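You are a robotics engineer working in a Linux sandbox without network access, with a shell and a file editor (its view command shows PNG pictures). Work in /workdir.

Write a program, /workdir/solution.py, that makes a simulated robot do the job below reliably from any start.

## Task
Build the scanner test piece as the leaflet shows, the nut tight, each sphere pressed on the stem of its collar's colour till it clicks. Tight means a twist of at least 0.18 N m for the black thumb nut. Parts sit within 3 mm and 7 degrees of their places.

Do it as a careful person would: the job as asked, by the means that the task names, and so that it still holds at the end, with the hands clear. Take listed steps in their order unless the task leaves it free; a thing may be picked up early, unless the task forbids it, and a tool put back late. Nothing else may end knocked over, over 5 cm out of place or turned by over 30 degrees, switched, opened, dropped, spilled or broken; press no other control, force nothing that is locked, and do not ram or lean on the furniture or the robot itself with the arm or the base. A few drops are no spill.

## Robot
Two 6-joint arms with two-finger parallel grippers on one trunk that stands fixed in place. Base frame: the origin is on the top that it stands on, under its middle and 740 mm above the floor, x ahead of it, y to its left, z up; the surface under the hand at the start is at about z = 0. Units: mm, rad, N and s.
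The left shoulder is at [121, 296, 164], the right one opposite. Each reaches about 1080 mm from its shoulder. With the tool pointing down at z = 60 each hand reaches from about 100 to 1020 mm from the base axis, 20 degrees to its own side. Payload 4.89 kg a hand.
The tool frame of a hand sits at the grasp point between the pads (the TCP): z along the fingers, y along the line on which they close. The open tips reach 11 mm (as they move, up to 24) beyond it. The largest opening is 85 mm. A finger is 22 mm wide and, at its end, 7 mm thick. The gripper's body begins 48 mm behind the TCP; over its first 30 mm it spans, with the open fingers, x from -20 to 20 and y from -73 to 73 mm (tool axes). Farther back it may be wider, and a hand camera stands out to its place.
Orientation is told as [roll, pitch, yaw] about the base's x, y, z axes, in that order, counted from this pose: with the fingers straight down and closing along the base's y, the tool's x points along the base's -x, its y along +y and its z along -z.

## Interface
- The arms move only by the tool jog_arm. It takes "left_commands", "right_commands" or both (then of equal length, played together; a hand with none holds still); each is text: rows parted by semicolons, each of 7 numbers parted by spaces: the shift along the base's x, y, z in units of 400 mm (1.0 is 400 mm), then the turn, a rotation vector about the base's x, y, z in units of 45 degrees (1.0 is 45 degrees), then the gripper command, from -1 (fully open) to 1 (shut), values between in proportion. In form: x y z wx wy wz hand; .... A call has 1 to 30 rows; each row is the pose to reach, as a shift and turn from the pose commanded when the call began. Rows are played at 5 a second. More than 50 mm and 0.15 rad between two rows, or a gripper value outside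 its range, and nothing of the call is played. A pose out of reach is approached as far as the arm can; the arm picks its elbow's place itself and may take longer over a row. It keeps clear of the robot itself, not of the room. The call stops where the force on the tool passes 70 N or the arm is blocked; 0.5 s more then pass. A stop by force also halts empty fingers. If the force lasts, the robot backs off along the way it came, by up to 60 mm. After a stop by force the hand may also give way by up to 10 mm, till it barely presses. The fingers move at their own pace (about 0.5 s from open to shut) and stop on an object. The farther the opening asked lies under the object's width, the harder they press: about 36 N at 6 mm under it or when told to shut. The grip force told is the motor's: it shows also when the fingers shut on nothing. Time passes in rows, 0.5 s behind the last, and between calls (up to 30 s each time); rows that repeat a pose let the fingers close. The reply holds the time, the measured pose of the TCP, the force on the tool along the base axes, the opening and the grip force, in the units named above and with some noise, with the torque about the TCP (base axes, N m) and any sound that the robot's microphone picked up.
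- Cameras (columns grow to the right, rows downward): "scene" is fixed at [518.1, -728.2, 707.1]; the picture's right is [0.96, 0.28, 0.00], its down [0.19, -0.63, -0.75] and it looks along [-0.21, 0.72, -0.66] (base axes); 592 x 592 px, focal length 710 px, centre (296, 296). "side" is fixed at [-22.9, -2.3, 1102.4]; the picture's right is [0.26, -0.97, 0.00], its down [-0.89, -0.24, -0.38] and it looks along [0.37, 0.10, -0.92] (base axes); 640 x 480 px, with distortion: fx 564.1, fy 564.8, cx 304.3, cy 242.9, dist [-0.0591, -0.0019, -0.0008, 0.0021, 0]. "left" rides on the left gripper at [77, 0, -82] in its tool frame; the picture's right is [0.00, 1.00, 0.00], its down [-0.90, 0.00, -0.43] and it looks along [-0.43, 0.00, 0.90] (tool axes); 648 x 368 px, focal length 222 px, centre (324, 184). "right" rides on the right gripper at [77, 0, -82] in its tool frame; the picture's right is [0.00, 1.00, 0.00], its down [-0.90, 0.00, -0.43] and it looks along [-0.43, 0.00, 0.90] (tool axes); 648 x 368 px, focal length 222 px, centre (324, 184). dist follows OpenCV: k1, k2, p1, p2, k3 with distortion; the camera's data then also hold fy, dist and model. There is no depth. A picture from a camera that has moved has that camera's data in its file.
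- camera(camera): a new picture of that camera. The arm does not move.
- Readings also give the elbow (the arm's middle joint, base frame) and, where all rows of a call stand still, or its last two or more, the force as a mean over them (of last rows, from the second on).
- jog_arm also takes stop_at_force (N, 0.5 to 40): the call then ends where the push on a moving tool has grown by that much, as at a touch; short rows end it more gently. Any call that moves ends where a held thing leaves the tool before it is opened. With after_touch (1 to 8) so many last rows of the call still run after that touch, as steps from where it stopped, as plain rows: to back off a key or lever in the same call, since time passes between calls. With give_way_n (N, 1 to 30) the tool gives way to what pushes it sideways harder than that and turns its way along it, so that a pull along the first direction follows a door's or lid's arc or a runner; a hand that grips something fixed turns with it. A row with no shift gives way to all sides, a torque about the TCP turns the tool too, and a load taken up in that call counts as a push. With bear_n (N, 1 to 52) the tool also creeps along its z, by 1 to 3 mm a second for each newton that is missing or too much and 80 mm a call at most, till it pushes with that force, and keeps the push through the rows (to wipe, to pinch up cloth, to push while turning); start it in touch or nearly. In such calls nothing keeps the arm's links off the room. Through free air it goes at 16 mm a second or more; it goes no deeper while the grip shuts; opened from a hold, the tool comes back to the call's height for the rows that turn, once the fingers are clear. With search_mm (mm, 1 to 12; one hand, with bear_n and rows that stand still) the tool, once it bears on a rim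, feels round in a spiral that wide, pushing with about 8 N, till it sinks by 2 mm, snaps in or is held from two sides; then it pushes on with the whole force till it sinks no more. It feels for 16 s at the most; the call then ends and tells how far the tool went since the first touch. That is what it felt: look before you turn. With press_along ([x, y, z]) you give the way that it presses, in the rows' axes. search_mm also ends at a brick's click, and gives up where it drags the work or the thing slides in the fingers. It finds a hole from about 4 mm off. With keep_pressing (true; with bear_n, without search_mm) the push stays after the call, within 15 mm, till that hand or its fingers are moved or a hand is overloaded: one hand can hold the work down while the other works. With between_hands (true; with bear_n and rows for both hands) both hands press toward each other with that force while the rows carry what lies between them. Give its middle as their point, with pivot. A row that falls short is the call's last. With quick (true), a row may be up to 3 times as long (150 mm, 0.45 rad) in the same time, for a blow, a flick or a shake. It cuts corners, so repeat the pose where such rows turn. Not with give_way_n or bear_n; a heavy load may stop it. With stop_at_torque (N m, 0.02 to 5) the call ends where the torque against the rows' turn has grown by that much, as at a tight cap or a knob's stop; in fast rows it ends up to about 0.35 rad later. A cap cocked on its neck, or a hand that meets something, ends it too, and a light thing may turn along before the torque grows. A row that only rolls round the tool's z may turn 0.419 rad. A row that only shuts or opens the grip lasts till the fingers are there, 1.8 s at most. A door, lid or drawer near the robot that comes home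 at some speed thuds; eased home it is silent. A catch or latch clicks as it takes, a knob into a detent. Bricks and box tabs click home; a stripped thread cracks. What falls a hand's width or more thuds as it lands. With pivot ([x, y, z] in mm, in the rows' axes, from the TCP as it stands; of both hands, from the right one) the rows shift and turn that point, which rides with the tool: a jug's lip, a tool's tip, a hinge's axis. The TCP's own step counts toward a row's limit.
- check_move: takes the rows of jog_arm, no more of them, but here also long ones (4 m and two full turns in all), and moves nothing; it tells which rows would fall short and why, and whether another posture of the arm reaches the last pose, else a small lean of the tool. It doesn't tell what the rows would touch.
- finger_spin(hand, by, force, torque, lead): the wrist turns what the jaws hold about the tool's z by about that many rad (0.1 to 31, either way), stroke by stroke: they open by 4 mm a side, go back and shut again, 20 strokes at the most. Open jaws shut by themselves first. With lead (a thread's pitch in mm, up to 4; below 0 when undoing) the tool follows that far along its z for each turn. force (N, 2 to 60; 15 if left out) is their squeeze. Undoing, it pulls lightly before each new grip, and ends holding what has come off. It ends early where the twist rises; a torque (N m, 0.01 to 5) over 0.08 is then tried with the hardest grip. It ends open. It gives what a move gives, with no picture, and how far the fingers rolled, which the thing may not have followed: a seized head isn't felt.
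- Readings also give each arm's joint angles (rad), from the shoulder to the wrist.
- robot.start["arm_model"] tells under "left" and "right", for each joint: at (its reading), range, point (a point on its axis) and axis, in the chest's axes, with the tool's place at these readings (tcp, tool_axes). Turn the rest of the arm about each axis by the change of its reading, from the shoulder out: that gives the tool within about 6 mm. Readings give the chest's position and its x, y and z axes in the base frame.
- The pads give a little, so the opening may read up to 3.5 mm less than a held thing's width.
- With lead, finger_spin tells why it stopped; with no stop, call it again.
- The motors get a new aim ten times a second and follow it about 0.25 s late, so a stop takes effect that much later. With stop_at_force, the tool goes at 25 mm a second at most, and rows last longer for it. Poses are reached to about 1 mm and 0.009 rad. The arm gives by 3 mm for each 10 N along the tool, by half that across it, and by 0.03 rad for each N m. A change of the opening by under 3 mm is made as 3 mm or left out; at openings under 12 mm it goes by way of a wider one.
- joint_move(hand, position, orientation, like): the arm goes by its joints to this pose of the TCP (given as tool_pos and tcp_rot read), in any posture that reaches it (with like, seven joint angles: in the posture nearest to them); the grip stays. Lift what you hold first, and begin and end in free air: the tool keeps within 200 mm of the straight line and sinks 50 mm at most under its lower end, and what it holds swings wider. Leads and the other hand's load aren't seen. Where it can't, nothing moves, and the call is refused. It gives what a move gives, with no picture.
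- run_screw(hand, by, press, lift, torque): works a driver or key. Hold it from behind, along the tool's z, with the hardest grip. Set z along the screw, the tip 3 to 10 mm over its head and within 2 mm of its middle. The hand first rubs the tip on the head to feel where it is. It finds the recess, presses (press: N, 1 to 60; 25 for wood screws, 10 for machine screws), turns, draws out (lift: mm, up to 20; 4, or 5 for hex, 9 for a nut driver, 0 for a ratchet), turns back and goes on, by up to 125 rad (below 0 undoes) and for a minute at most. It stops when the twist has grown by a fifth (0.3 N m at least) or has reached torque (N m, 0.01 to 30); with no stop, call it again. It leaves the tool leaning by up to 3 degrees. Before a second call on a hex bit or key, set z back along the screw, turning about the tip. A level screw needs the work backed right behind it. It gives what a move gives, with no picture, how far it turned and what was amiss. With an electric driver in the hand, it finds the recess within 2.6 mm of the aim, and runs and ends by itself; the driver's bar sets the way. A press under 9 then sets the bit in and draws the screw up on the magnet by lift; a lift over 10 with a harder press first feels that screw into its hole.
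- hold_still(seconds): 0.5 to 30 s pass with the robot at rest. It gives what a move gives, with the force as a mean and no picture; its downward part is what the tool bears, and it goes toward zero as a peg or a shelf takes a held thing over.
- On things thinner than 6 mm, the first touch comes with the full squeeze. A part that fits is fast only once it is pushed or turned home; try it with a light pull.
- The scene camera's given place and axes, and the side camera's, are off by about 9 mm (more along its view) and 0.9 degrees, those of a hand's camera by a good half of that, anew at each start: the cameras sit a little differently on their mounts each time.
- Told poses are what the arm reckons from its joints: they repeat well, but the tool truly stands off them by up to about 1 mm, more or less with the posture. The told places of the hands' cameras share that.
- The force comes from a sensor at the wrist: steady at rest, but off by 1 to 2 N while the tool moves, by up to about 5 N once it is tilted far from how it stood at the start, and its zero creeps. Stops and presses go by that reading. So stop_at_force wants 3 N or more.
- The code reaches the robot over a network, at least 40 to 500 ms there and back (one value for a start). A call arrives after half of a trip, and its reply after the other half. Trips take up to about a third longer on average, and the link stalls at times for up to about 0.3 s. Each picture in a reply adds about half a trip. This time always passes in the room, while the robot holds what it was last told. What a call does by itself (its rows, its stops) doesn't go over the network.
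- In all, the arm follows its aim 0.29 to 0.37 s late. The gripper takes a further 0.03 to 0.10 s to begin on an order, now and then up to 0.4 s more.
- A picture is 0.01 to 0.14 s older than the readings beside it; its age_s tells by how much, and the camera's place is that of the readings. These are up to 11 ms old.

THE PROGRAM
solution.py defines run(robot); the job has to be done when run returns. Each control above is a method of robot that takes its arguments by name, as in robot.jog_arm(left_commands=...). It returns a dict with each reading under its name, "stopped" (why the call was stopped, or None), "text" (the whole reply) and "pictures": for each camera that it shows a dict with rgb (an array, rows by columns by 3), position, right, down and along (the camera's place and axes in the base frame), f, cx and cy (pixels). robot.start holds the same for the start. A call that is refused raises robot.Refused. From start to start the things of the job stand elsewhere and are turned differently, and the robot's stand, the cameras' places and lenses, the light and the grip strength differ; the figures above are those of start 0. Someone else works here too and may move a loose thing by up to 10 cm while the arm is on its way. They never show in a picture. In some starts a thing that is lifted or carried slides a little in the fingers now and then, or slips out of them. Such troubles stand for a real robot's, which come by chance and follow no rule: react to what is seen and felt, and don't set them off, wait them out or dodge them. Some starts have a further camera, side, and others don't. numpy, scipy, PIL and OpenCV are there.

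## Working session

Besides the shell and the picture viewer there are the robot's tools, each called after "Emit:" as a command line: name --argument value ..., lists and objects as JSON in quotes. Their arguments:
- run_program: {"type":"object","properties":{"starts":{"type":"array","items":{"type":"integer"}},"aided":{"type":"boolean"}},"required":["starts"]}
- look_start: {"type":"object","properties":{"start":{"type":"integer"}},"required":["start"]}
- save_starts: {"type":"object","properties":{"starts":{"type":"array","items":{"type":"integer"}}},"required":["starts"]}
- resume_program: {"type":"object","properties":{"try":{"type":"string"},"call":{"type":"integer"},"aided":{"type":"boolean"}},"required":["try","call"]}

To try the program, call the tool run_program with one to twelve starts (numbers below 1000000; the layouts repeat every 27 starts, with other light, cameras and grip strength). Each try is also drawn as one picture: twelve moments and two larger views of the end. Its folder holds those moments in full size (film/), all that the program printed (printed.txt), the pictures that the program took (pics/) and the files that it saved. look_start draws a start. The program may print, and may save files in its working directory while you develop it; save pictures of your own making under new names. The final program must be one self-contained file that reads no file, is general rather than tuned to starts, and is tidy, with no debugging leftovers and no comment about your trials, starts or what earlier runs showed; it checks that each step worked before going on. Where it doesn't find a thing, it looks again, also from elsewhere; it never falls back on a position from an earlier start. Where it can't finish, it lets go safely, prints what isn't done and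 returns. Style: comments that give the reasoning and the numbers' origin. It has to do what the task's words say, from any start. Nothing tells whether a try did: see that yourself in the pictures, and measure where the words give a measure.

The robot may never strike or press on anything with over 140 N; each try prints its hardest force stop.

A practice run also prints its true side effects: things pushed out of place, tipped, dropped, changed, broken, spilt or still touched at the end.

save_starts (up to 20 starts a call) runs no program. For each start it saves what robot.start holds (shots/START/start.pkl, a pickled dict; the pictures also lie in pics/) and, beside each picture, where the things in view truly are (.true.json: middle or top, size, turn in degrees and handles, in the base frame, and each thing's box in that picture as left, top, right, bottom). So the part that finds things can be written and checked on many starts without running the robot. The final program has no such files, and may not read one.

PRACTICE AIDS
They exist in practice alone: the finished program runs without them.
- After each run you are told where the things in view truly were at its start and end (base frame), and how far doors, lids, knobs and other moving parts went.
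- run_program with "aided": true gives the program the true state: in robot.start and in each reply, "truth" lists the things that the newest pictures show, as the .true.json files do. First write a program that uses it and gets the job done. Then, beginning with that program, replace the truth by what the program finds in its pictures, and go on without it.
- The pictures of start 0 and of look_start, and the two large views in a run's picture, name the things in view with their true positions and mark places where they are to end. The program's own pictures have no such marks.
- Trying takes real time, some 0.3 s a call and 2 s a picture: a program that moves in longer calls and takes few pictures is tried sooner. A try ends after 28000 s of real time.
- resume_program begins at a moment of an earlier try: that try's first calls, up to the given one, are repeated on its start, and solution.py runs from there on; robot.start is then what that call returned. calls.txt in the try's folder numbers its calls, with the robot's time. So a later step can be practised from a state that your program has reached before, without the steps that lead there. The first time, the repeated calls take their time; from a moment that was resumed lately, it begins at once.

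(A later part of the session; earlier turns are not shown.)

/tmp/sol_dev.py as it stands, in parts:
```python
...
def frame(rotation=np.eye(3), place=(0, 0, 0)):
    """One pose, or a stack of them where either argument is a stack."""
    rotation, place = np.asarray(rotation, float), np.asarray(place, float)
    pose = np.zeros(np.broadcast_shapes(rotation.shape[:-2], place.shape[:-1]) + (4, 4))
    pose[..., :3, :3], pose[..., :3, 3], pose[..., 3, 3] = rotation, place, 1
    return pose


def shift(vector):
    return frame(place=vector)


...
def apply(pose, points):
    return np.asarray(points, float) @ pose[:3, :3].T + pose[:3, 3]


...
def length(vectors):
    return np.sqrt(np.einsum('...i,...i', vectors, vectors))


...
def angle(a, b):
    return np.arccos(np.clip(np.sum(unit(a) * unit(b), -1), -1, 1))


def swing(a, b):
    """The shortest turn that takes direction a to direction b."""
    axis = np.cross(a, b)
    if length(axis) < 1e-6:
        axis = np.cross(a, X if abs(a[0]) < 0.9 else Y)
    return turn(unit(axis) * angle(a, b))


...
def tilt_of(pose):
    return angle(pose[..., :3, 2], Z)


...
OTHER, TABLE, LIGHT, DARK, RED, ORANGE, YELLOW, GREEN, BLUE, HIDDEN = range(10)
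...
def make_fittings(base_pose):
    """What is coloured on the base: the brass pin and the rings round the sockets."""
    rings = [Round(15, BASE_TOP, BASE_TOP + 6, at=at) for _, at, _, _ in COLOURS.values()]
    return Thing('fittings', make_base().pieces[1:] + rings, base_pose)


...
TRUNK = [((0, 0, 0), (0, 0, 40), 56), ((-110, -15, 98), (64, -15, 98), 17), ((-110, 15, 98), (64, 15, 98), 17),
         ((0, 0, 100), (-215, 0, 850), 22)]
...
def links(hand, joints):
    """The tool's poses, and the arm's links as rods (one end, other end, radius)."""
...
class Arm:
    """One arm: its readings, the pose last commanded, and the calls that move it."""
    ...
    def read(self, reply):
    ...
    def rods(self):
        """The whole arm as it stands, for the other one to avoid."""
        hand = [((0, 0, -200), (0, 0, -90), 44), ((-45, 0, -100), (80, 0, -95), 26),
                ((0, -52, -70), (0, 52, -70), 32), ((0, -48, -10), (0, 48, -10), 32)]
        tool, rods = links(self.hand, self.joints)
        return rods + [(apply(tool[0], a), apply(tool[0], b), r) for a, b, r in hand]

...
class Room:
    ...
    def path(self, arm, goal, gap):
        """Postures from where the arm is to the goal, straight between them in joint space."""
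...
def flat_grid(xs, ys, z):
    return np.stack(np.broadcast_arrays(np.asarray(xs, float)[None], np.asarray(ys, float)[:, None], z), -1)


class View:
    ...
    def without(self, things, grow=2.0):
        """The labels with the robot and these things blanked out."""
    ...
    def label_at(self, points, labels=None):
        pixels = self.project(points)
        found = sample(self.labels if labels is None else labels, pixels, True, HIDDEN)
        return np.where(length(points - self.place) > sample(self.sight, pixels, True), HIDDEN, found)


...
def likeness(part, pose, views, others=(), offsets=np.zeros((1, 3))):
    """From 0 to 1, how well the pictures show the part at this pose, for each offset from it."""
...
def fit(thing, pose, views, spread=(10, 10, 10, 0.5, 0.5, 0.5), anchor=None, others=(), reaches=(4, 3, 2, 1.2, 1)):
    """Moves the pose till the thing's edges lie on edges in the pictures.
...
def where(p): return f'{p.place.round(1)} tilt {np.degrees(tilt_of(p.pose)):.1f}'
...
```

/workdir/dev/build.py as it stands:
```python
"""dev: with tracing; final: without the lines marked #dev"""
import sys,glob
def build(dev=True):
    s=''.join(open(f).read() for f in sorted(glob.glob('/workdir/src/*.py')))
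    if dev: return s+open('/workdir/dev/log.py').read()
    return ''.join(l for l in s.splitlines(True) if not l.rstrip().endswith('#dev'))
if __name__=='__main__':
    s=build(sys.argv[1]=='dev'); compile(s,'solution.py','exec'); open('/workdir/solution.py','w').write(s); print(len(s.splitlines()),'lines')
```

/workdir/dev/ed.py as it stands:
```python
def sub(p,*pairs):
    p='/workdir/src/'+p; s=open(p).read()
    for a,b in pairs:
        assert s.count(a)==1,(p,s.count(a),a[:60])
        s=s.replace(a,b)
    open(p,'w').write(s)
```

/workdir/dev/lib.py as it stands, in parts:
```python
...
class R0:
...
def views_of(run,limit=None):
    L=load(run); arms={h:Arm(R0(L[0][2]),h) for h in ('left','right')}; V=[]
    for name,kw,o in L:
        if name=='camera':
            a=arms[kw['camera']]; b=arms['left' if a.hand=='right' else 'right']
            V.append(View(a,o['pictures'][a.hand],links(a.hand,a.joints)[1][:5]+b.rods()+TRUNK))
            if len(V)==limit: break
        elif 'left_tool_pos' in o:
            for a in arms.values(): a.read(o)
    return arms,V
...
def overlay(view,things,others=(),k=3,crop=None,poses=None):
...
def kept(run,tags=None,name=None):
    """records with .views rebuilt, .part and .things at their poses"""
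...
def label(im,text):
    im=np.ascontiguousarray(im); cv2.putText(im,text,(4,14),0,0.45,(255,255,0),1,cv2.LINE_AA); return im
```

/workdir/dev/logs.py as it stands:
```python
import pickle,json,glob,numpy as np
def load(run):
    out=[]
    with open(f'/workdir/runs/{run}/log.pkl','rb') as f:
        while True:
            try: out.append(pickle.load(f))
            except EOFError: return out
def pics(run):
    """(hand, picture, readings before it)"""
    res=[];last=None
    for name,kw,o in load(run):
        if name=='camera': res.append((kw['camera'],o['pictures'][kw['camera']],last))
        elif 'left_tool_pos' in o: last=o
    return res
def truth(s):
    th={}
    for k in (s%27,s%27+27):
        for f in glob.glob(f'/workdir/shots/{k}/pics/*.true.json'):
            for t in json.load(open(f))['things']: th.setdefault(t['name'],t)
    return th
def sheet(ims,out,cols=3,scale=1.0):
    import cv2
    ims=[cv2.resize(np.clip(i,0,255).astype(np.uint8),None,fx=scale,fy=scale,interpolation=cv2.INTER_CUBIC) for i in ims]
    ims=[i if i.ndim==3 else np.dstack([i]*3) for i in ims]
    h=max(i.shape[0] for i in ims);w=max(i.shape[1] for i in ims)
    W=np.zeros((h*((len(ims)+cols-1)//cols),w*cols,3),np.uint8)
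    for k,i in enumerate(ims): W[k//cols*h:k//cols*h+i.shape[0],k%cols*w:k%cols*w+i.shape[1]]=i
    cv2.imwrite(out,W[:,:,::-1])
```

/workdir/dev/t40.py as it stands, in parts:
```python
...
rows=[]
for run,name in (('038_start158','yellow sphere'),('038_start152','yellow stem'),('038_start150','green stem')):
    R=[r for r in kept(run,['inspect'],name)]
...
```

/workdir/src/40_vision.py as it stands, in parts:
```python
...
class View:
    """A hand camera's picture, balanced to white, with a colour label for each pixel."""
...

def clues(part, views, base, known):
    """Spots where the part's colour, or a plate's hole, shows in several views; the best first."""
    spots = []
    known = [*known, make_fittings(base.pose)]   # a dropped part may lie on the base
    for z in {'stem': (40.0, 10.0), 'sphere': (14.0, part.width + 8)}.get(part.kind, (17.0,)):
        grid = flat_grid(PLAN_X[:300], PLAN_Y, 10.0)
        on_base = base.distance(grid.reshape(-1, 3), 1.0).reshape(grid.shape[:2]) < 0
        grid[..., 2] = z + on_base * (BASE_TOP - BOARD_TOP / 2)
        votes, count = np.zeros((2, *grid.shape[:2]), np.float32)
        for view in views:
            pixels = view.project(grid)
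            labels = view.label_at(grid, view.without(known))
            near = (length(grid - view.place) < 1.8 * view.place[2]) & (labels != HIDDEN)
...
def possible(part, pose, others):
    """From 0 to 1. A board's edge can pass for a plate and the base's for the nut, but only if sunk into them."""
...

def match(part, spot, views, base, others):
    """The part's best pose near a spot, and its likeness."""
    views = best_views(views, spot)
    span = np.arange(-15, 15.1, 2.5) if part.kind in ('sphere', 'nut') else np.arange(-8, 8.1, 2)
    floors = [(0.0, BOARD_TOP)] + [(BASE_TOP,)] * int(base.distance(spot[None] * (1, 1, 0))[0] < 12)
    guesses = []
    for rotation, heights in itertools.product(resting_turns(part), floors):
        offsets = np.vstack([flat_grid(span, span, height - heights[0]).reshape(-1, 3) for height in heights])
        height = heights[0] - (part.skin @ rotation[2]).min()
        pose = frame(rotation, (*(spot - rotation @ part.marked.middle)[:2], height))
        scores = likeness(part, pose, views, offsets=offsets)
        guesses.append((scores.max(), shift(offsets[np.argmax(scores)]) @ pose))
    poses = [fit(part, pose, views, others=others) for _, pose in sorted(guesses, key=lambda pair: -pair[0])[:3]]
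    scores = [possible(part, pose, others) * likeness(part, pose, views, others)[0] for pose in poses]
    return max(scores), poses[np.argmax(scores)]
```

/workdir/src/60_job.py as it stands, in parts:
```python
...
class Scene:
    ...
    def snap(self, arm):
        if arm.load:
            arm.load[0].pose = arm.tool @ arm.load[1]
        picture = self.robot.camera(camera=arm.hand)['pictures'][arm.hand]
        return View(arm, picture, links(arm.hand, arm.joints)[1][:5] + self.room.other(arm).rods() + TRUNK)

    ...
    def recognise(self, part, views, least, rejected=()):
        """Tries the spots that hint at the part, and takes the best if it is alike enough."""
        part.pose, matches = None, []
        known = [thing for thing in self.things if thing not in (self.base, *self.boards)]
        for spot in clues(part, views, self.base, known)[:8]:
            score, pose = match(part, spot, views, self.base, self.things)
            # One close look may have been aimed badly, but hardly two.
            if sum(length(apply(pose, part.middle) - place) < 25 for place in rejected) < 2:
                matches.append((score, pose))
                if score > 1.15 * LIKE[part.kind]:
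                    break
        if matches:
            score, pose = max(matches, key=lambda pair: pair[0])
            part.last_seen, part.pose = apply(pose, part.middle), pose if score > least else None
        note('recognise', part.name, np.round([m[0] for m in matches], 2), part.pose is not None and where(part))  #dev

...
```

View /workdir/v/a.png

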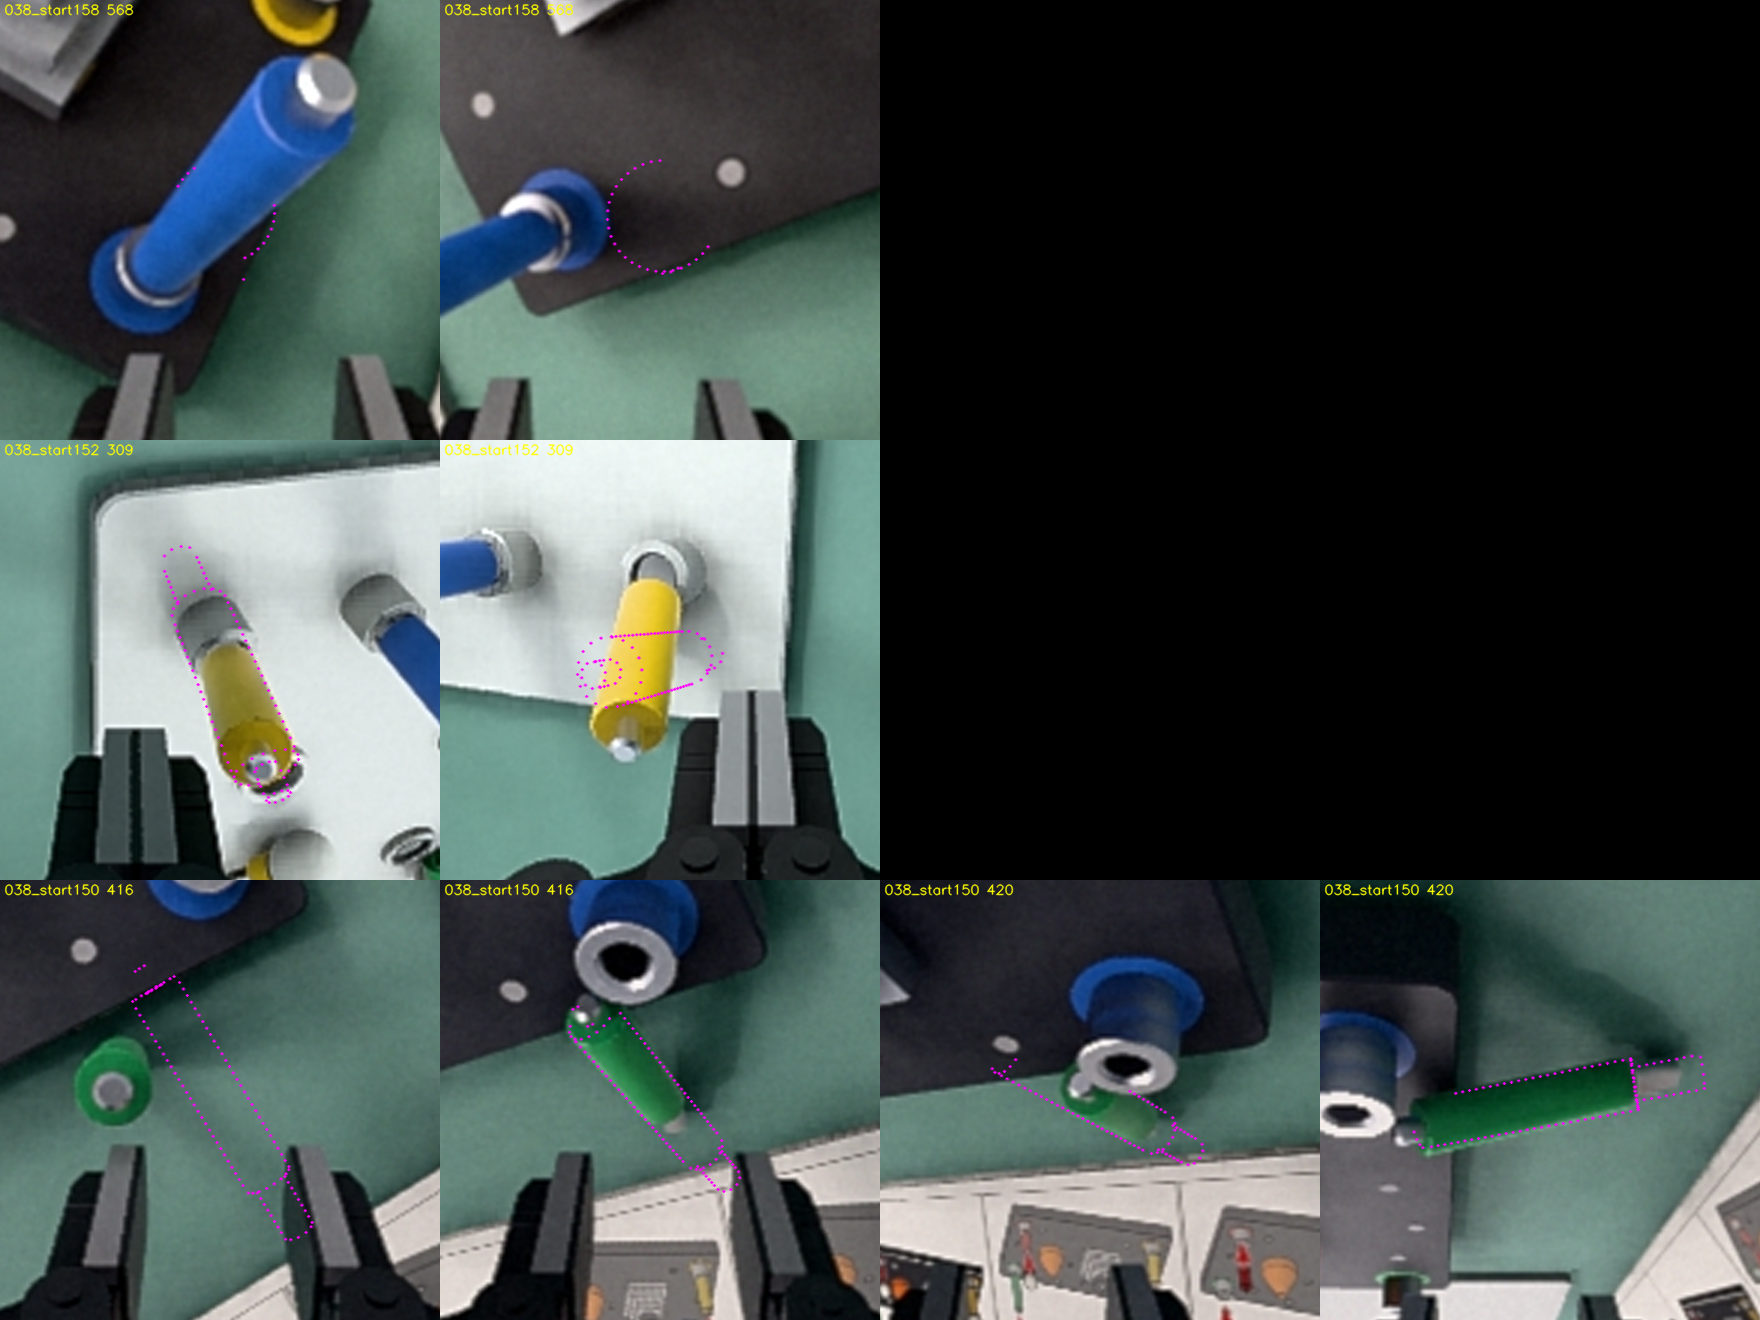

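```bash
cd /workdir; cp -r src src_038; cd dev; cat ed.py; cat > t41.py <<'E'
from lib import *
import os
def slanted(part, spot, views, others):
    span = np.arange(-66, 67, 3)
    grid = np.vstack([flat_grid(spot[0] + span, spot[1] + span, z).reshape(-1, 3) for z in range(3, 150, 3)])
    seen = np.array([view.label_at(grid, view.without(others)) for view in views])
    votes = np.sum(seen == part.colour, 0)
    body = grid[(votes >= 2) & (votes == np.sum(seen != HIDDEN, 0))]
    if len(body) < 20: return []
    middle = body.mean(0)
    axis = np.linalg.svd(body - middle, full_matrices=False)[2][0]
    return [frame(swing(Z, way), middle) @ shift(-part.marked.middle) for way in (axis, -axis)]
for run in sorted(os.path.basename(p) for p in glob.glob('/workdir/runs/038_*')):
    for r in kept(run,['inspect'],'stem'):
        p=r.part
        known=[t for t in r.things if t is not p and t.name not in('base','board')]+[make_fittings(r.base.pose)]
        t=time.time(); G=slanted(p,apply(p.pose,p.marked.middle),r.views,known); dt=time.time()-t
        old=likeness(p,p.pose,r.views,r.things)[0]
        out=[]
        for g in G:
            f=fit(p,g,r.views,others=r.things); out.append((likeness(p,f,r.views,r.things)[0],apply(f,p.middle),np.degrees(tilt_of(f)),np.degrees(angle(f[:3,2],g[:3,2]))))
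        out.sort(key=lambda o:-o[0])
        print(run[-3:],r.n,p.name,'old %.2f'%old,where(p),'| new',*['%.2f %s tilt %.0f (moved %.0f)'%o for o in out[:1]],['%.2f'%o[0] for o in out[1:]],'%.2fs'%dt,flush=True)
E
python3 t41.py
```

```text
def sub(p,*pairs):
    p='/workdir/src/'+p; s=open(p).read()
    for a,b in pairs:
        assert s.count(a)==1,(p,s.count(a),a[:60])
        s=s.replace(a,b)
    open(p,'w').write(s)
150 287 red stem old 0.58 [461.5 109.2  35.3] tilt 0.6 | new 0.58 [461.51 109.21  35.34] tilt 1 (moved 4) ['0.41'] 0.03s
150 309 red stem old 0.68 [  49.9 -224.4    8.2] tilt 89.6 | new 0.70 [  50.04 -224.65    7.54] tilt 92 (moved 1) ['0.53'] 0.02s
150 333 yellow stem old 0.80 [450.1 289.9  44.9] tilt 0.2 | new 0.56 [450.12 289.95  48.1 ] tilt 180 (moved 9) ['0.46'] 0.02s
150 352 yellow stem old 0.68 [443.4 260.3  17. ] tilt 89.7 | new 0.68 [443.37 260.31  17.02] tilt 90 (moved 7) ['0.54'] 0.03s
150 360 blue stem old 0.68 [443.2 235.7  62.4] tilt 0.5 | new 0.60 [443.23 235.58  51.17] tilt 0 (moved 2) ['0.55'] 0.03s
150 376 yellow stem old 0.71 [463.1 251.8  16.3] tilt 91.1 | new 0.70 [463.09 251.81  16.25] tilt 91 (moved 1) ['0.56'] 0.02s
150 384 blue stem old 0.64 [443.4 235.9  62.8] tilt 0.4 | new 0.55 [443.41 235.77  50.93] tilt 0 (moved 2) ['0.53'] 0.02s
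150 395 green stem old 0.68 [429.5 129.6  54.3] tilt 0.2 | new 0.65 [429.57 129.57  42.86] tilt 0 (moved 9) ['0.63'] 0.02s
150 416 green stem old 0.10 [470.8  -7.5  20.3] tilt 90.1 | new 0.12 [443.69 -19.45   4.05] tilt 100 (moved 6) ['0.11'] 0.02s
150 420 green stem old 0.27 [457.5 -14.   16.8] tilt 87.3 | new 0.31 [454.37  -8.09  21.06] tilt 117 (moved 2) ['0.23'] 0.02s
150 472 blue stem old 0.73 [442.5 236.2  62.1] tilt 0.4 | new 0.43 [442.53 235.99  93.99] tilt 180 (moved 4) ['0.41'] 0.02s
150 480 yellow stem old 0.62 [444.9 262.4  14.8] tilt 89.5 | new 0.29 [439.27 265.84  15.37] tilt 89 (moved 13) ['0.25'] 0.02s
150 488 blue stem old 0.72 [443.2 237.   61.7] tilt 0.7 | new 0.52 [443.24 236.89  71.68] tilt 0 (moved 1) ['0.51'] 0.02s
150 496 yellow stem old 0.61 [444.9 262.6  14.3] tilt 89.8 | new 0.29 [439.68 265.89  14.88] tilt 89 (moved 9) ['0.25'] 0.02s
150 504 blue stem old 0.72 [443.2 236.7  61.7] tilt 0.5 | new 0.51 [443.2  236.6   72.04] tilt 0 (moved 1) ['0.48'] 0.02s
150 512 yellow stem old 0.61 [444.9 262.7  14.4] tilt 89.4 | new 0.31 [440.89 264.87  15.21] tilt 88 (moved 12) ['0.23'] 0.02s
150 520 yellow stem old 0.61 [444.7 262.5  14.7] tilt 89.7 | new 0.31 [440.23 265.23  15.2 ] tilt 88 (moved 14) ['0.26'] 0.02s
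150 528 blue stem old 0.72 [443.  237.1  61.4] tilt 0.5 | new 0.51 [443.1  237.    72.38] tilt 0 (moved 1) ['0.48'] 0.02s
150 541 yellow stem old 0.62 [445.  262.6  14.5] tilt 89.6 | new 0.26 [436.69 267.93  15.22] tilt 89 (moved 11) ['0.25'] 0.02s
150 549 blue stem old 0.72 [443.2 236.9  61.7] tilt 0.5 | new 0.50 [443.27 236.81  72.46] tilt 0 (moved 1) ['0.49'] 0.02s
150 562 yellow stem old 0.59 [444.9 262.8  14.4] tilt 89.1 | new 0.30 [440.4  265.58  14.92] tilt 88 (moved 11) ['0.25'] 0.02s
150 570 blue stem old 0.73 [443.1 236.4  62. ] tilt 0.6 | new 0.49 [443.22 236.3   71.55] tilt 0 (moved 1) ['0.48'] 0.02s
150 583 blue stem old 0.71 [443.1 236.4  61.7] tilt 0.5 | new 0.51 [443.19 236.32  70.73] tilt 0 (moved 2) ['0.49'] 0.02s
150 591 yellow stem old 0.60 [444.3 262.5  14.9] tilt 89.2 | new 0.61 [444.29 262.41  14.92] tilt 89 (moved 14) ['0.25'] 0.02s
150 599 blue stem old 0.72 [443.3 236.3  61.8] tilt 0.6 | new 0.51 [443.36 236.23  72.34] tilt 0 (moved 1) ['0.49'] 0.02s
150 607 yellow stem old 0.61 [444.4 262.2  15. ] tilt 89.1 | new 0.32 [440.82 264.6   15.28] tilt 88 (moved 14) ['0.25'] 0.02s
150 615 blue stem old 0.72 [443.3 236.5  61.7] tilt 0.5 | new 0.50 [443.34 236.44  73.66] tilt 0 (moved 1) ['0.48'] 0.02s
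150 623 yellow stem old 0.60 [444.6 262.6  15. ] tilt 89.4 | new 0.29 [440.   265.37  15.53] tilt 88 (moved 18) ['0.25'] 0.02s
150 631 yellow stem old 0.61 [445.  262.6  14.7] tilt 89.8 | new 0.31 [440.76 265.09  15.25] tilt 88 (moved 13) ['0.25'] 0.02s
150 639 blue stem old 0.72 [443.1 236.9  61.7] tilt 0.5 | new 0.50 [443.13 236.8   73.02] tilt 0 (moved 1) ['0.49'] 0.02s
150 652 yellow stem old 0.62 [444.8 262.4  15. ] tilt 89.9 | new 0.31 [440.47 264.96  15.51] tilt 89 (moved 14) ['0.25'] 0.02s
150 660 blue stem old 0.72 [443.  236.8  61.6] tilt 0.6 | new 0.50 [443.01 236.73  71.48] tilt 0 (moved 1) ['0.48'] 0.02s
150 673 yellow stem old 0.61 [444.7 262.9  14. ] tilt 89.7 | new 0.29 [436.43 268.17  14.85] tilt 88 (moved 13) ['0.24'] 0.02s
150 681 blue stem old 0.72 [443.3 236.4  61.8] tilt 0.5 | new 0.49 [443.35 236.26  72.9 ] tilt 0 (moved 1) ['0.48'] 0.02s
150 695 blue stem old 0.67 [443.6 236.   62.5] tilt 0.4 | new 0.57 [443.6  235.88  47.86] tilt 0 (moved 1) ['0.51'] 0.02s
150 722 blue stem old 0.58 [416.9  36.7  77.7] tilt 0.3 | new 0.51 [416.87  36.73  81.45] tilt 179 (moved 9) ['0.49'] 0.03s
152 250 red stem old 0.53 [377.3 346.8  34.4] tilt 0.5 | new 0.54 [377.28 346.78  34.4 ] tilt 0 (moved 12) ['0.44'] 0.03s
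152 268 red stem old 0.57 [397.2 324.7  34.7] tilt 0.3 | new 0.57 [397.28 324.78  46.32] tilt 179 (moved 10) ['0.57'] 0.02s
152 289 yellow stem old 0.73 [450.3 322.2  43.8] tilt 0.5 | new 0.73 [450.31 322.23  43.86] tilt 1 (moved 5) ['0.61'] 0.02s
152 309 yellow stem old 0.12 [467.  332.9  42.3] tilt 9.6 | new 0.67 [461.1  330.33  48.18] tilt 29 (moved 3) ['0.49'] 0.02s
152 356 green stem old 0.71 [449.8 159.6  53.4] tilt 0.5 | new 0.71 [449.8  159.5   64.71] tilt 180 (moved 2) ['0.69'] 0.02s
152 369 green stem old 0.72 [449.9 159.6  52.9] tilt 0.1 | new 0.23 [449.62 159.45  54.23] tilt 157 (moved 8) ['0.18'] 0.02s
152 381 green stem old 0.71 [449.6 159.9  53.4] tilt 0.2 | new 0.68 [449.61 159.92  45.67] tilt 0 (moved 12) ['0.66'] 0.02s
152 393 blue stem old 0.68 [449.7 267.3  62.9] tilt 0.5 | new 0.68 [449.74 267.31  62.93] tilt 0 (moved 3) ['0.64'] 0.02s
152 412 blue stem old 0.61 [438.6 105.9  13.4] tilt 95.8 | new 0.61 [438.61 105.97  13.37] tilt 96 (moved 3) ['0.54'] 0.02s
152 420 green stem old 0.73 [449.9 159.9  53.4] tilt 0.1 | new 0.73 [449.88 159.87  53.39] tilt 0 (moved 3) ['0.73'] 0.03s
152 428 blue stem old 0.64 [438.3 105.4  13.3] tilt 95.5 | new 0.65 [438.41 105.28  13.19] tilt 95 (moved 2) ['0.58'] 0.02s
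152 436 green stem old 0.73 [450.1 160.1  53.3] tilt 0.4 | new 0.69 [450.04 160.1   45.74] tilt 0 (moved 4) ['0.67'] 0.02s
152 444 green stem old 0.71 [449.5 159.9  53.9] tilt 0.2 | new 0.52 [449.43 159.93  37.97] tilt 0 (moved 4) ['0.44'] 0.02s
152 452 blue stem old 0.64 [438.9 105.6  12.6] tilt 95.5 | new 0.64 [438.93 105.54  12.5 ] tilt 96 (moved 3) ['0.57'] 0.05s
152 460 green stem old 0.73 [449.8 159.8  53.6] tilt 0.2 | new 0.69 [449.71 159.84  47.13] tilt 0 (moved 8) ['0.68'] 0.02s
152 468 blue stem old 0.63 [438.4 105.2  13.9] tilt 95.4 | new 0.64 [438.39 105.17  13.92] tilt 95 (moved 2) ['0.56'] 0.02s
152 476 green stem old 0.72 [449.8 160.1  53.6] tilt 0.3 | new 0.65 [449.77 160.09  43.83] tilt 0 (moved 5) ['0.63'] 0.02s
152 484 blue stem old 0.64 [438.5 105.3  13.4] tilt 95.7 | new 0.64 [438.48 105.38  13.47] tilt 96 (moved 2) ['0.57'] 0.02s
152 492 blue stem old 0.64 [438.2 105.2  13.2] tilt 95.5 | new 0.64 [438.29 105.22  13.15] tilt 95 (moved 3) ['0.57'] 0.02s
152 500 green stem old 0.73 [449.9 159.9  53.7] tilt 0.3 | new 0.73 [449.95 159.87  65.  ] tilt 180 (moved 3) ['0.72'] 0.02s
152 508 blue stem old 0.64 [438.4 105.3  13.1] tilt 95.3 | new 0.65 [438.39 105.26  13.08] tilt 95 (moved 3) ['0.57'] 0.02s
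152 516 green stem old 0.73 [449.7 159.6  53.1] tilt 0.3 | new 0.73 [449.66 159.62  53.08] tilt 0 (moved 3) ['0.68'] 0.02s
152 524 blue stem old 0.65 [438.6 105.4  13.2] tilt 95.5 | new 0.65 [438.6  105.43  13.14] tilt 95 (moved 2) ['0.56'] 0.02s
152 532 green stem old 0.74 [449.8 159.6  53.1] tilt 0.0 | new 0.60 [449.8  159.54  50.92] tilt 180 (moved 6) ['0.58'] 0.02s
152 541 green stem old 0.57 [448.9 159.9  52.9] tilt 0.5 | new 0.10 [454.03 147.32  50.45] tilt 65 (moved 4) ['0.04'] 0.02s
152 561 green stem old 0.66 [411.7  50.4  67.5] tilt 0.1 | new 0.03 [416.91  46.76  59.19] tilt 135 (moved 8) ['0.03'] 0.02s
152 565 blue stem old 0.66 [438.6 105.5  13. ] tilt 96.7 | new 0.67 [438.58 105.55  13.03] tilt 97 (moved 3) ['0.56'] 0.02s
152 580 blue stem old 0.68 [456.  109.4  13. ] tilt 96.4 | new 0.68 [455.97 109.39  13.09] tilt 97 (moved 5) ['0.39'] 0.02s
153 263 red stem old 0.63 [415.  257.3  35.9] tilt 0.1 | new 0.20 [414.46 256.45  28.65] tilt 15 (moved 15) ['0.11'] 0.02s
153 281 red stem old 0.66 [417.8 257.3  36.1] tilt 0.5 | new 0.13 [413.66 258.4   24.23] tilt 16 (moved 9) ['0.10'] 0.02s
153 301 yellow stem old 0.68 [383.4 377.1  44.9] tilt 0.9 | new 0.68 [383.43 377.1   44.93] tilt 1 (moved 5) ['0.56'] 0.02s
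153 319 yellow stem old 0.79 [454.6 161.4   8.5] tilt 89.7 | new 0.78 [454.59 161.38   8.5 ] tilt 90 (moved 2) ['0.63'] 0.02s
153 339 green stem old 0.33 [383.8 219.5  53. ] tilt 9.3 | new 0.47 [380.05 217.38  60.09] tilt 171 (moved 6) ['0.47'] 0.02s
153 343 green stem old 0.39 [378.6 214.   51.7] tilt 9.4 | new 0.46 [382.51 216.56  45.  ] tilt 9 (moved 8) ['0.41'] 0.02s
153 397 green stem old 0.67 [380.9 217.2  53.2] tilt 9.3 | new 0.44 [380.17 217.35  57.76] tilt 171 (moved 5) ['0.44'] 0.02s
153 415 green stem old 0.61 [291.2 132.    9. ] tilt 89.7 | new 0.61 [291.04 132.03   8.93] tilt 90 (moved 3) ['0.50'] 0.02s
153 435 blue stem old 0.71 [384.  323.1  62.1] tilt 0.2 | new 0.71 [384.03 323.15  62.13] tilt 0 (moved 2) ['0.66'] 0.02s
153 453 blue stem old 0.72 [477.8 205.8  36.9] tilt 56.2 | new 0.11 [461.72 204.77  29.75] tilt 158 (moved 6) ['0.10'] 0.02s
156 302 red stem old 0.59 [329.4 342.5  35.1] tilt 0.9 | new 0.59 [329.35 342.49  35.03] tilt 1 (moved 8) ['0.42'] 0.02s
156 320 red stem old 0.62 [331.5 316.3  35.9] tilt 0.4 | new 0.15 [325.48 307.78  36.45] tilt 113 (moved 7) ['0.14'] 0.02s
156 341 yellow stem old 0.72 [404.2 318.5  43.9] tilt 0.2 | new 0.72 [404.17 318.54  43.93] tilt 0 (moved 6) ['0.60'] 0.02s
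156 360 yellow stem old 0.75 [368.8 427.    8.1] tilt 90.3 | new 0.57 [359.1  420.96   8.06] tilt 90 (moved 0) ['0.36'] 0.02s
156 379 yellow stem old 0.71 [ 360.3 -260.6   14.8] tilt 89.8 | new 0.69 [ 360.31 -260.69   14.84] tilt 90 (moved 1) ['0.61'] 0.02s
156 400 green stem old 0.54 [406.8 155.9  53.2] tilt 0.5 | new 0.43 [406.86 155.93  60.35] tilt 180 (moved 3) ['0.40'] 0.02s
156 418 green stem old 0.56 [407.  156.6  53.8] tilt 0.1 | new 0.46 [407.01 156.56  43.82] tilt 0 (moved 2) ['0.44'] 0.02s
156 438 blue stem old 0.68 [404.7 263.6  61.4] tilt 0.2 | new 0.56 [404.7  263.65  53.55] tilt 0 (moved 1) ['0.53'] 0.02s
156 456 blue stem old 0.64 [432.5 179.8  62.9] tilt 0.3 | new 0.47 [432.53 179.79  51.18] tilt 0 (moved 3) ['0.41'] 0.02s
157 275 red stem old 0.61 [313.  418.6  35.6] tilt 0.9 | new 0.42 [313.03 418.8   47.36] tilt 179 (moved 14) ['0.30'] 0.02s
157 293 red stem old 0.65 [314.3 419.7  35.7] tilt 1.0 | new 0.65 [314.32 419.68  35.67] tilt 1 (moved 9) ['0.56'] 0.02s
157 312 yellow stem old 0.71 [377.6 388.7  44.4] tilt 0.3 | new 0.41 [377.71 388.67  33.83] tilt 0 (moved 8) ['0.38'] 0.02s
157 330 yellow stem old 0.75 [377.8 389.1  44.8] tilt 0.5 | new 0.68 [377.81 389.19  36.03] tilt 1 (moved 10) ['0.66'] 0.02s
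157 350 green stem old 0.67 [375.4 227.   52.2] tilt 0.2 | new 0.37 [375.5  226.89  37.71] tilt 0 (moved 13) ['0.35'] 0.04s
157 368 green stem old 0.60 [377.8 209.6  54.3] tilt 0.7 | new 0.36 [377.76 209.73  43.27] tilt 0 (moved 7) ['0.35'] 0.04s
157 387 blue stem old 0.74 [376.7 334.7  61.8] tilt 0.2 | new 0.74 [376.69 334.73  61.8 ] tilt 0 (moved 2) ['0.63'] 0.02s
157 405 blue stem old 0.67 [249.5 128.6  54.7] tilt 0.4 | new 0.40 [249.58 128.55  51.94] tilt 180 (moved 5) ['0.36'] 0.02s
158 248 red stem old 0.52 [235.9 213.   34.7] tilt 0.8 | new 0.46 [235.78 212.72  35.21] tilt 4 (moved 24) ['0.41'] 0.02s
158 268 red stem old 0.07 [203.9  35.3  28.6] tilt 90.2 | new 0.54 [202.97  60.04  68.22] tilt 1 (moved 14) ['0.48'] 0.03s
158 279 red stem old 0.34 [204.1  54.9  17. ] tilt 86.5 | new [] 0.02s
158 283 red stem old 0.30 [204.   52.5  16.4] tilt 83.0 | new [] 0.03s
158 336 red stem old 0.32 [203.   49.1  16. ] tilt 87.0 | new [] 0.02s
158 340 red stem old 0.68 [154.1 156.9   7.7] tilt 89.9 | new 0.66 [154.15 156.84   7.55] tilt 90 (moved 3) ['0.53'] 0.02s
158 361 yellow stem old 0.69 [449.2 370.7  43.5] tilt 0.6 | new 0.09 [449.29 373.32  31.77] tilt 117 (moved 6) ['0.07'] 0.02s
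158 380 yellow stem old 0.65 [499.  293.4  13.5] tilt 75.5 | new 0.65 [499.   293.36  13.54] tilt 76 (moved 3) ['0.54'] 0.02s
158 405 green stem old 0.66 [449.1 209.3  52.9] tilt 0.6 | new 0.06 [442.73 207.62  34.84] tilt 128 (moved 8) ['0.04'] 0.02s
158 424 green stem old 0.65 [288.7 -51.9  30.9] tilt 89.3 | new 0.65 [288.93 -51.96  31.2 ] tilt 89 (moved 3) ['0.51'] 0.02s
158 439 green stem old 0.03 [284.8 -83.5  66.8] tilt 0.8 | new 0.18 [ 329.76 -136.73    4.86] tilt 18 (moved 5) ['0.18'] 0.02s
158 443 green stem old 0.59 [ 304.4 -141.2    7.7] tilt 89.8 | new 0.38 [ 297.9  -142.52    7.62] tilt 90 (moved 5) ['0.34'] 0.02s
158 465 blue stem old 0.73 [448.7 316.6  61.7] tilt 0.9 | new 0.65 [448.66 316.94  45.15] tilt 1 (moved 3) ['0.64'] 0.02s
158 484 blue stem old 0.66 [475.3 136.4  54.5] tilt 0.3 | new 0.07 [472.17 140.96  25.99] tilt 120 (moved 5) ['0.04'] 0.02s
```

```bash
cd /workdir/dev; cat > t41.py <<'E'
from lib import *
import os
def slanted(part, spot, views, others):
    span = np.arange(-66, 67, 3)
    grid = np.vstack([flat_grid(spot[0] + span, spot[1] + span, z).reshape(-1, 3) for z in range(3, 150, 3)])
    seen = np.array([view.label_at(grid, view.without(others)) for view in views])
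    votes = np.sum(seen == part.colour, 0)
    body = grid[(votes >= 2) & (votes == np.sum(seen != HIDDEN, 0))]
    if len(body) < 20: return []
    middle = body.mean(0)
    axis = np.linalg.svd(body - middle, full_matrices=False)[2][0]
    out=[]
    for way in (axis,-axis):
        pose=frame(swing(Z, way), middle) @ shift(-part.marked.middle)
        pose=fit(part,pose,views,others=r.things,reaches=(5,3,2))
        offs=np.arange(-24,24.1,1.5)[:,None]*pose[:3,2]
        out.append(shift(offs[np.argmax(likeness(part,pose,views,r.things,offs))])@pose)
    return out
n=good=flip=0
for run in sorted(os.path.basename(p) for p in glob.glob('/workdir/runs/038_*')):
    seen=[]
    for r in kept(run,['inspect'],'stem'):
        p=r.part
        old=likeness(p,p.pose,r.views,r.things)[0]
        if old>0.45 and any(length(p.place-s)<3 for s in seen): continue
        seen.append(p.place)
        known=[t for t in r.things if t is not p and t.name not in('base','board')]+[make_fittings(r.base.pose)]
        t=time.time(); G=slanted(p,apply(p.pose,p.marked.middle),r.views,known); dt=time.time()-t
        out=[]
        for g in G:
            f=fit(p,g,r.views,others=r.things); out.append((likeness(p,f,r.views,r.things)[0],apply(f,p.middle),np.degrees(tilt_of(f)),np.degrees(angle(f[:3,2],g[:3,2]))))
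        out.sort(key=lambda o:-o[0])
        if old>0.45:
            n+=1
            if out and length(out[0][1]-p.place)<2.5: good+=1; continue
        print(run[-3:],r.n,p.name,'old %.2f'%old,where(p),'| new',*['%.2f %s tilt %.0f (moved %.0f)'%o for o in out[:1]],['%.2f'%o[0] for o in out[1:]],'%.2fs'%dt,flush=True)
print(n,good)
E
python3 t41.py
```

```text
150 395 green stem old 0.68 [429.5 129.6  54.3] tilt 0.2 | new 0.66 [429.46 129.55  60.  ] tilt 180 (moved 0) ['0.66'] 0.12s
150 416 green stem old 0.10 [470.8  -7.5  20.3] tilt 90.1 | new 0.16 [464.96 -22.41  -0.14] tilt 102 (moved 0) ['0.12'] 0.12s
150 420 green stem old 0.27 [457.5 -14.   16.8] tilt 87.3 | new 0.27 [455.12  -9.53  20.06] tilt 65 (moved 5) ['0.25'] 0.12s
150 722 blue stem old 0.58 [416.9  36.7  77.7] tilt 0.3 | new 0.58 [416.81  36.6   89.22] tilt 179 (moved 0) ['0.58'] 0.12s
152 268 red stem old 0.57 [397.2 324.7  34.7] tilt 0.3 | new 0.57 [397.28 324.77  46.36] tilt 179 (moved 0) ['0.57'] 0.09s
152 309 yellow stem old 0.12 [467.  332.9  42.3] tilt 9.6 | new 0.67 [461.1  330.33  48.19] tilt 29 (moved 0) ['0.49'] 0.10s
152 561 green stem old 0.66 [411.7  50.4  67.5] tilt 0.1 | new 0.04 [421.25  37.85  44.61] tilt 41 (moved 1) ['0.03'] 0.11s
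153 339 green stem old 0.33 [383.8 219.5  53. ] tilt 9.3 | new 0.66 [381.15 217.15  53.22] tilt 9 (moved 0) ['0.62'] 0.12s
153 343 green stem old 0.39 [378.6 214.   51.7] tilt 9.4 | new 0.64 [381.27 216.9   52.91] tilt 9 (moved 0) ['0.58'] 0.12s
153 453 blue stem old 0.72 [477.8 205.8  36.9] tilt 56.2 | new 0.18 [467.01 200.84  39.79] tilt 27 (moved 7) ['0.16'] 0.12s
156 320 red stem old 0.62 [331.5 316.3  35.9] tilt 0.4 | new 0.14 [323.11 303.86  38.71] tilt 114 (moved 4) ['0.14'] 0.11s
158 268 red stem old 0.07 [203.9  35.3  28.6] tilt 90.2 | new 0.54 [202.98  60.04  68.24] tilt 1 (moved 0) ['0.48'] 0.10s
158 279 red stem old 0.34 [204.1  54.9  17. ] tilt 86.5 | new [] 0.02s
158 283 red stem old 0.30 [204.   52.5  16.4] tilt 83.0 | new [] 0.02s
158 336 red stem old 0.32 [203.   49.1  16. ] tilt 87.0 | new [] 0.02s
158 361 yellow stem old 0.69 [449.2 370.7  43.5] tilt 0.6 | new 0.10 [463.52 353.58  15.05] tilt 57 (moved 6) ['0.09'] 0.10s
158 405 green stem old 0.66 [449.1 209.3  52.9] tilt 0.6 | new 0.08 [462.56 229.89  16.04] tilt 57 (moved 6) ['0.06'] 0.11s
158 439 green stem old 0.03 [284.8 -83.5  66.8] tilt 0.8 | new 0.23 [ 329.24 -142.98  -14.72] tilt 17 (moved 5) ['0.23'] 0.10s
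158 484 blue stem old 0.66 [475.3 136.4  54.5] tilt 0.3 | new 0.08 [482.81 124.94  14.77] tilt 120 (moved 3) ['0.06'] 0.13s
47 38
```

```bash
cd /workdir/dev; cat > /tmp/e.py <<'E'
from ed import sub
sub('40_vision.py',
('''def clues(part, views, base, known):
    """Spots where the part's colour, or a plate's hole, shows in several views; the best first."""
    spots = []
    known = [*known, make_fittings(base.pose)]   # a dropped part may lie on the base
''','''def look_alikes(part, base, others):
    """What may hide a part or share its colour, but not the base and the boards, on which it may lie."""
    return [make_fittings(base.pose)] + [thing for thing in others if thing.name not in (part.name, 'base', 'board')]


def clues(part, views, base, others):
    """Spots where the part's colour, or a plate's hole, shows in several views; the best first."""
    spots, known = [], look_alikes(part, base, others)
'''),
('''def match(part, spot, views, base, others):
''','''def slanted(stem, spot, views, base, others):
    """Poses for a stem that is propped at any slant: along the points that have its colour in all views."""
    span, known = np.arange(-66, 67, 3), look_alikes(stem, base, others)
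    grid = np.vstack([flat_grid(spot[0] + span, spot[1] + span, z).reshape(-1, 3) for z in range(3, 150, 3)])
    seen = np.array([view.label_at(grid, view.without(known)) for view in views]).reshape(-1, len(grid))
    body = grid[np.sum(seen == stem.colour, 0) >= np.maximum(np.sum(seen != HIDDEN, 0), 2)]
    if len(body) < 20:
        return
    axis = np.linalg.svd(body - body.mean(0), full_matrices=False)[2][0]
    for way in (axis, -axis):
        pose = frame(swing(Z, way), body.mean(0)) @ shift(-stem.marked.middle)
        pose = fit(stem, pose, views, others=others, reaches=(5, 3, 2))
        offsets = np.arange(-24, 25, 1.5)[:, None] * pose[:3, 2]   # an end of it may be hidden
        yield shift(offsets[np.argmax(likeness(stem, pose, views, others, offsets))]) @ pose


def match(part, spot, views, base, others):
'''),
('''    poses = [fit(part, pose, views, others=others) for _, pose in sorted(guesses, key=lambda pair: -pair[0])[:3]]
    scores = [possible(part, pose, others) * likeness(part, pose, views, others)[0] for pose in poses]
''','''    starts = [(1.0, pose) for _, pose in sorted(guesses, key=lambda pair: -pair[0])[:3]]
    if part.kind == 'stem':
        # From above, a stem on its pin looks much like one on its foot; the rarer poses have to fit better.
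        starts += [(0.9 + 0.03 * pose[2, 2], pose) for pose in slanted(part, spot, views, base, others)]
    poses = [fit(part, pose, views, others=others) for _, pose in starts]
    scores = [prior * possible(part, pose, others) * likeness(part, pose, views, others)[0]
              for (prior, _), pose in zip(starts, poses)]
'''))
sub('60_job.py',
('''        known = [thing for thing in self.things if thing not in (self.base, *self.boards)]
        for spot in clues(part, views, self.base, known)[:8]:
''','''        for spot in clues(part, views, self.base, self.things)[:8]:
'''))
E
python3 /tmp/e.py 2>&1 || PYTHONPATH=. python3 /tmp/e.py; grep -n "known" ../src/40_vision.py
cat > t42.py <<'E'
from lib import *
def replay(run,name,lo,hi):
    r=[r for r in kept(run,['inspect'],name) if r.n>lo][0]
    L=load(run); arms={h:Arm(R0(L[0][2]),h) for h in ('left','right')}
    allk=kept(run,['inspect'])
    for k in allk:
        for v in k.views: arms[v.arm.hand].mount,arms[v.arm.hand].cast=v.arm.mount,v.arm.cast
    V=[]; p=r.part; others=[t for t in r.things if t is not p]
    for n,(nm,kw,o) in enumerate(L):
        if nm=='camera':
            if lo<n<=hi and kw['camera'] in arms:
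                a=arms[kw['camera']]; b=arms['left' if a.hand=='right' else 'right']
                V.append(View(a,o['pictures'][a.hand],links(a.hand,a.joints)[1][:5]+b.rods()+TRUNK))
                t=time.time(); M=[match(p,s,V,r.base,others) for s in clues(p,V,r.base,others)[:4]]
                if M:
                    s,p.pose=max(M,key=lambda m:m[0]); print(run,n,'%.2f'%s,where(p),'%.1fs'%(time.time()-t),flush=True)
        elif 'left_tool_pos' in o:
            for a in arms.values(): a.read(o)
replay('038_start150','green stem',408,440)
replay('038_start152','yellow stem',302,316)
replay('038_start158','red stem',260,290)
E
python3 t42.py
```

```text
Traceback (most recent call last):
  File "/tmp/e.py", line 1, in <module>
    from ed import sub
ModuleNotFoundError: No module named 'ed'
40:        """Applies what is known so far of the camera's mount and colour cast."""
403:    spots, known = [], look_alikes(part, base, others)
411:            labels = view.label_at(grid, view.without(known))
462:    span, known = np.arange(-66, 67, 3), look_alikes(stem, base, others)
464:    seen = np.array([view.label_at(grid, view.without(known)) for view in views]).reshape(-1, len(grid))
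038_start150 412 0.32 [458.5  -2.6  16.5] tilt 91.4 0.8s
038_start150 414 0.56 [445.8 -26.   45.2] tilt 0.6 3.6s
038_start150 416 0.40 [445.8 -26.   45.2] tilt 0.6 5.3s
038_start150 418 0.26 [445.8 -26.   45.1] tilt 0.5 7.2s
038_start150 420 0.15 [458.4 -17.9  14.2] tilt 87.4 6.7s
038_start150 422 0.15 [458.4 -17.8  14.3] tilt 87.9 7.1s
038_start150 424 0.15 [458.4 -17.9  14.3] tilt 87.6 5.3s
038_start150 426 0.15 [458.4 -17.9  14.3] tilt 87.6 3.4s
038_start150 428 0.14 [442.7 -13.   21.5] tilt 117.7 5.7s
038_start150 431 0.14 [450.8  -6.   22.4] tilt 74.7 6.0s
038_start150 433 0.14 [450.7  -6.   22.4] tilt 74.7 5.8s
038_start150 436 0.15 [458.4 -17.9  14.2] tilt 87.4 5.9s
038_start150 438 0.15 [442.5 -23.7  16.1] tilt 88.3 6.2s
038_start150 440 0.15 [442.5 -23.7  16.1] tilt 88.3 6.2s
038_start152 304 0.26 [454.5 346.7  14.5] tilt 69.4 0.7s
038_start152 306 0.62 [461.1 330.5  49.1] tilt 28.0 2.5s
038_start152 309 0.63 [461.1 330.6  48.9] tilt 28.2 5.1s
038_start152 311 0.64 [461.1 330.7  49.1] tilt 28.2 7.2s
038_start152 314 0.64 [461.1 330.7  49.1] tilt 28.2 7.0s
038_start152 316 0.64 [461.1 330.7  49. ] tilt 28.3 6.8s
038_start158 264 0.31 [202.3  35.8  51.9] tilt 2.8 1.0s
038_start158 266 0.45 [201.   58.   67.2] tilt 8.5 2.2s
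038_start158 268 0.50 [203.   60.   68.1] tilt 0.5 3.2s
038_start158 270 0.50 [203.   60.   68.1] tilt 0.5 3.3s
038_start158 273 0.52 [202.8  59.9  68.1] tilt 0.5 8.3s
038_start158 276 0.52 [202.8  59.9  68.1] tilt 0.5 8.0s
038_start158 279 0.52 [202.8  59.9  68. ] tilt 0.4 6.6s
038_start158 281 0.52 [202.8  59.9  68. ] tilt 0.4 6.6s
038_start158 283 0.52 [202.8  59.9  68. ] tilt 0.4 6.0s
038_start158 287 0.52 [202.8  59.9  68. ] tilt 0.4 6.1s
038_start158 290 0.52 [202.8  59.9  68. ] tilt 0.4 6.3s
```

```bash
cd /workdir/dev; cat > t43.py <<'E'
from lib import *
def views_between(run,name,lo,hi):
    r=[r for r in kept(run,['inspect'],name) if r.n>lo][0]
    L=load(run); arms={h:Arm(R0(L[0][2]),h) for h in ('left','right')}
    for k in kept(run,['inspect']):
        for v in k.views: arms[v.arm.hand].mount,arms[v.arm.hand].cast=v.arm.mount,v.arm.cast
    V=[]
    for n,(nm,kw,o) in enumerate(L):
        if nm=='camera':
            if lo<n<=hi and kw['camera'] in arms:
                a=arms[kw['camera']]; b=arms['left' if a.hand=='right' else 'right']
                V.append(View(a,o['pictures'][a.hand],links(a.hand,a.joints)[1][:5]+b.rods()+TRUNK)); V[-1].n=n
        elif 'left_tool_pos' in o:
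            for a in arms.values(): a.read(o)
    return r,V
if __name__=='__main__':
    r,V=views_between('038_start150','green stem',408,440)
    p=r.part; others=[t for t in r.things if t is not p]
    for k in range(2,8):
        W=V[k:k+4]
        M=[match(p,s,W,r.base,others) for s in clues(p,W,r.base,others)[:4]]
        s,p.pose=max(M,key=lambda m:m[0]); print([v.n for v in W],'%.2f'%s,where(p))
    W=V[4:8]; M=[match(p,s,W,r.base,others) for s in clues(p,W,r.base,others)[:4]]; s,p.pose=max(M,key=lambda m:m[0])
    ims=[label(overlay(v,[p],others,k=4,crop=160),str(v.n)) for v in V[:10]]
    cv2.imwrite('/workdir/v/a.png',np.vstack([np.hstack(ims[:5]),np.hstack(ims[5:])])[...,::-1])
E
python3 t43.py
```

```text
[416, 418, 420, 422] 0.43 [457.5  -7.4  20.5] tilt 68.5
[418, 420, 422, 424] 0.48 [457.3  -7.6  20.5] tilt 68.6
[420, 422, 424, 426] 0.53 [457.1  -7.6  20.4] tilt 68.4
[422, 424, 426, 428] 0.54 [457.1  -7.5  20.2] tilt 68.2
[424, 426, 428, 431] 0.48 [446.5  -4.4  24.4] tilt 111.4
[426, 428, 431, 433] 0.47 [457.   -7.3  20.1] tilt 68.8
```

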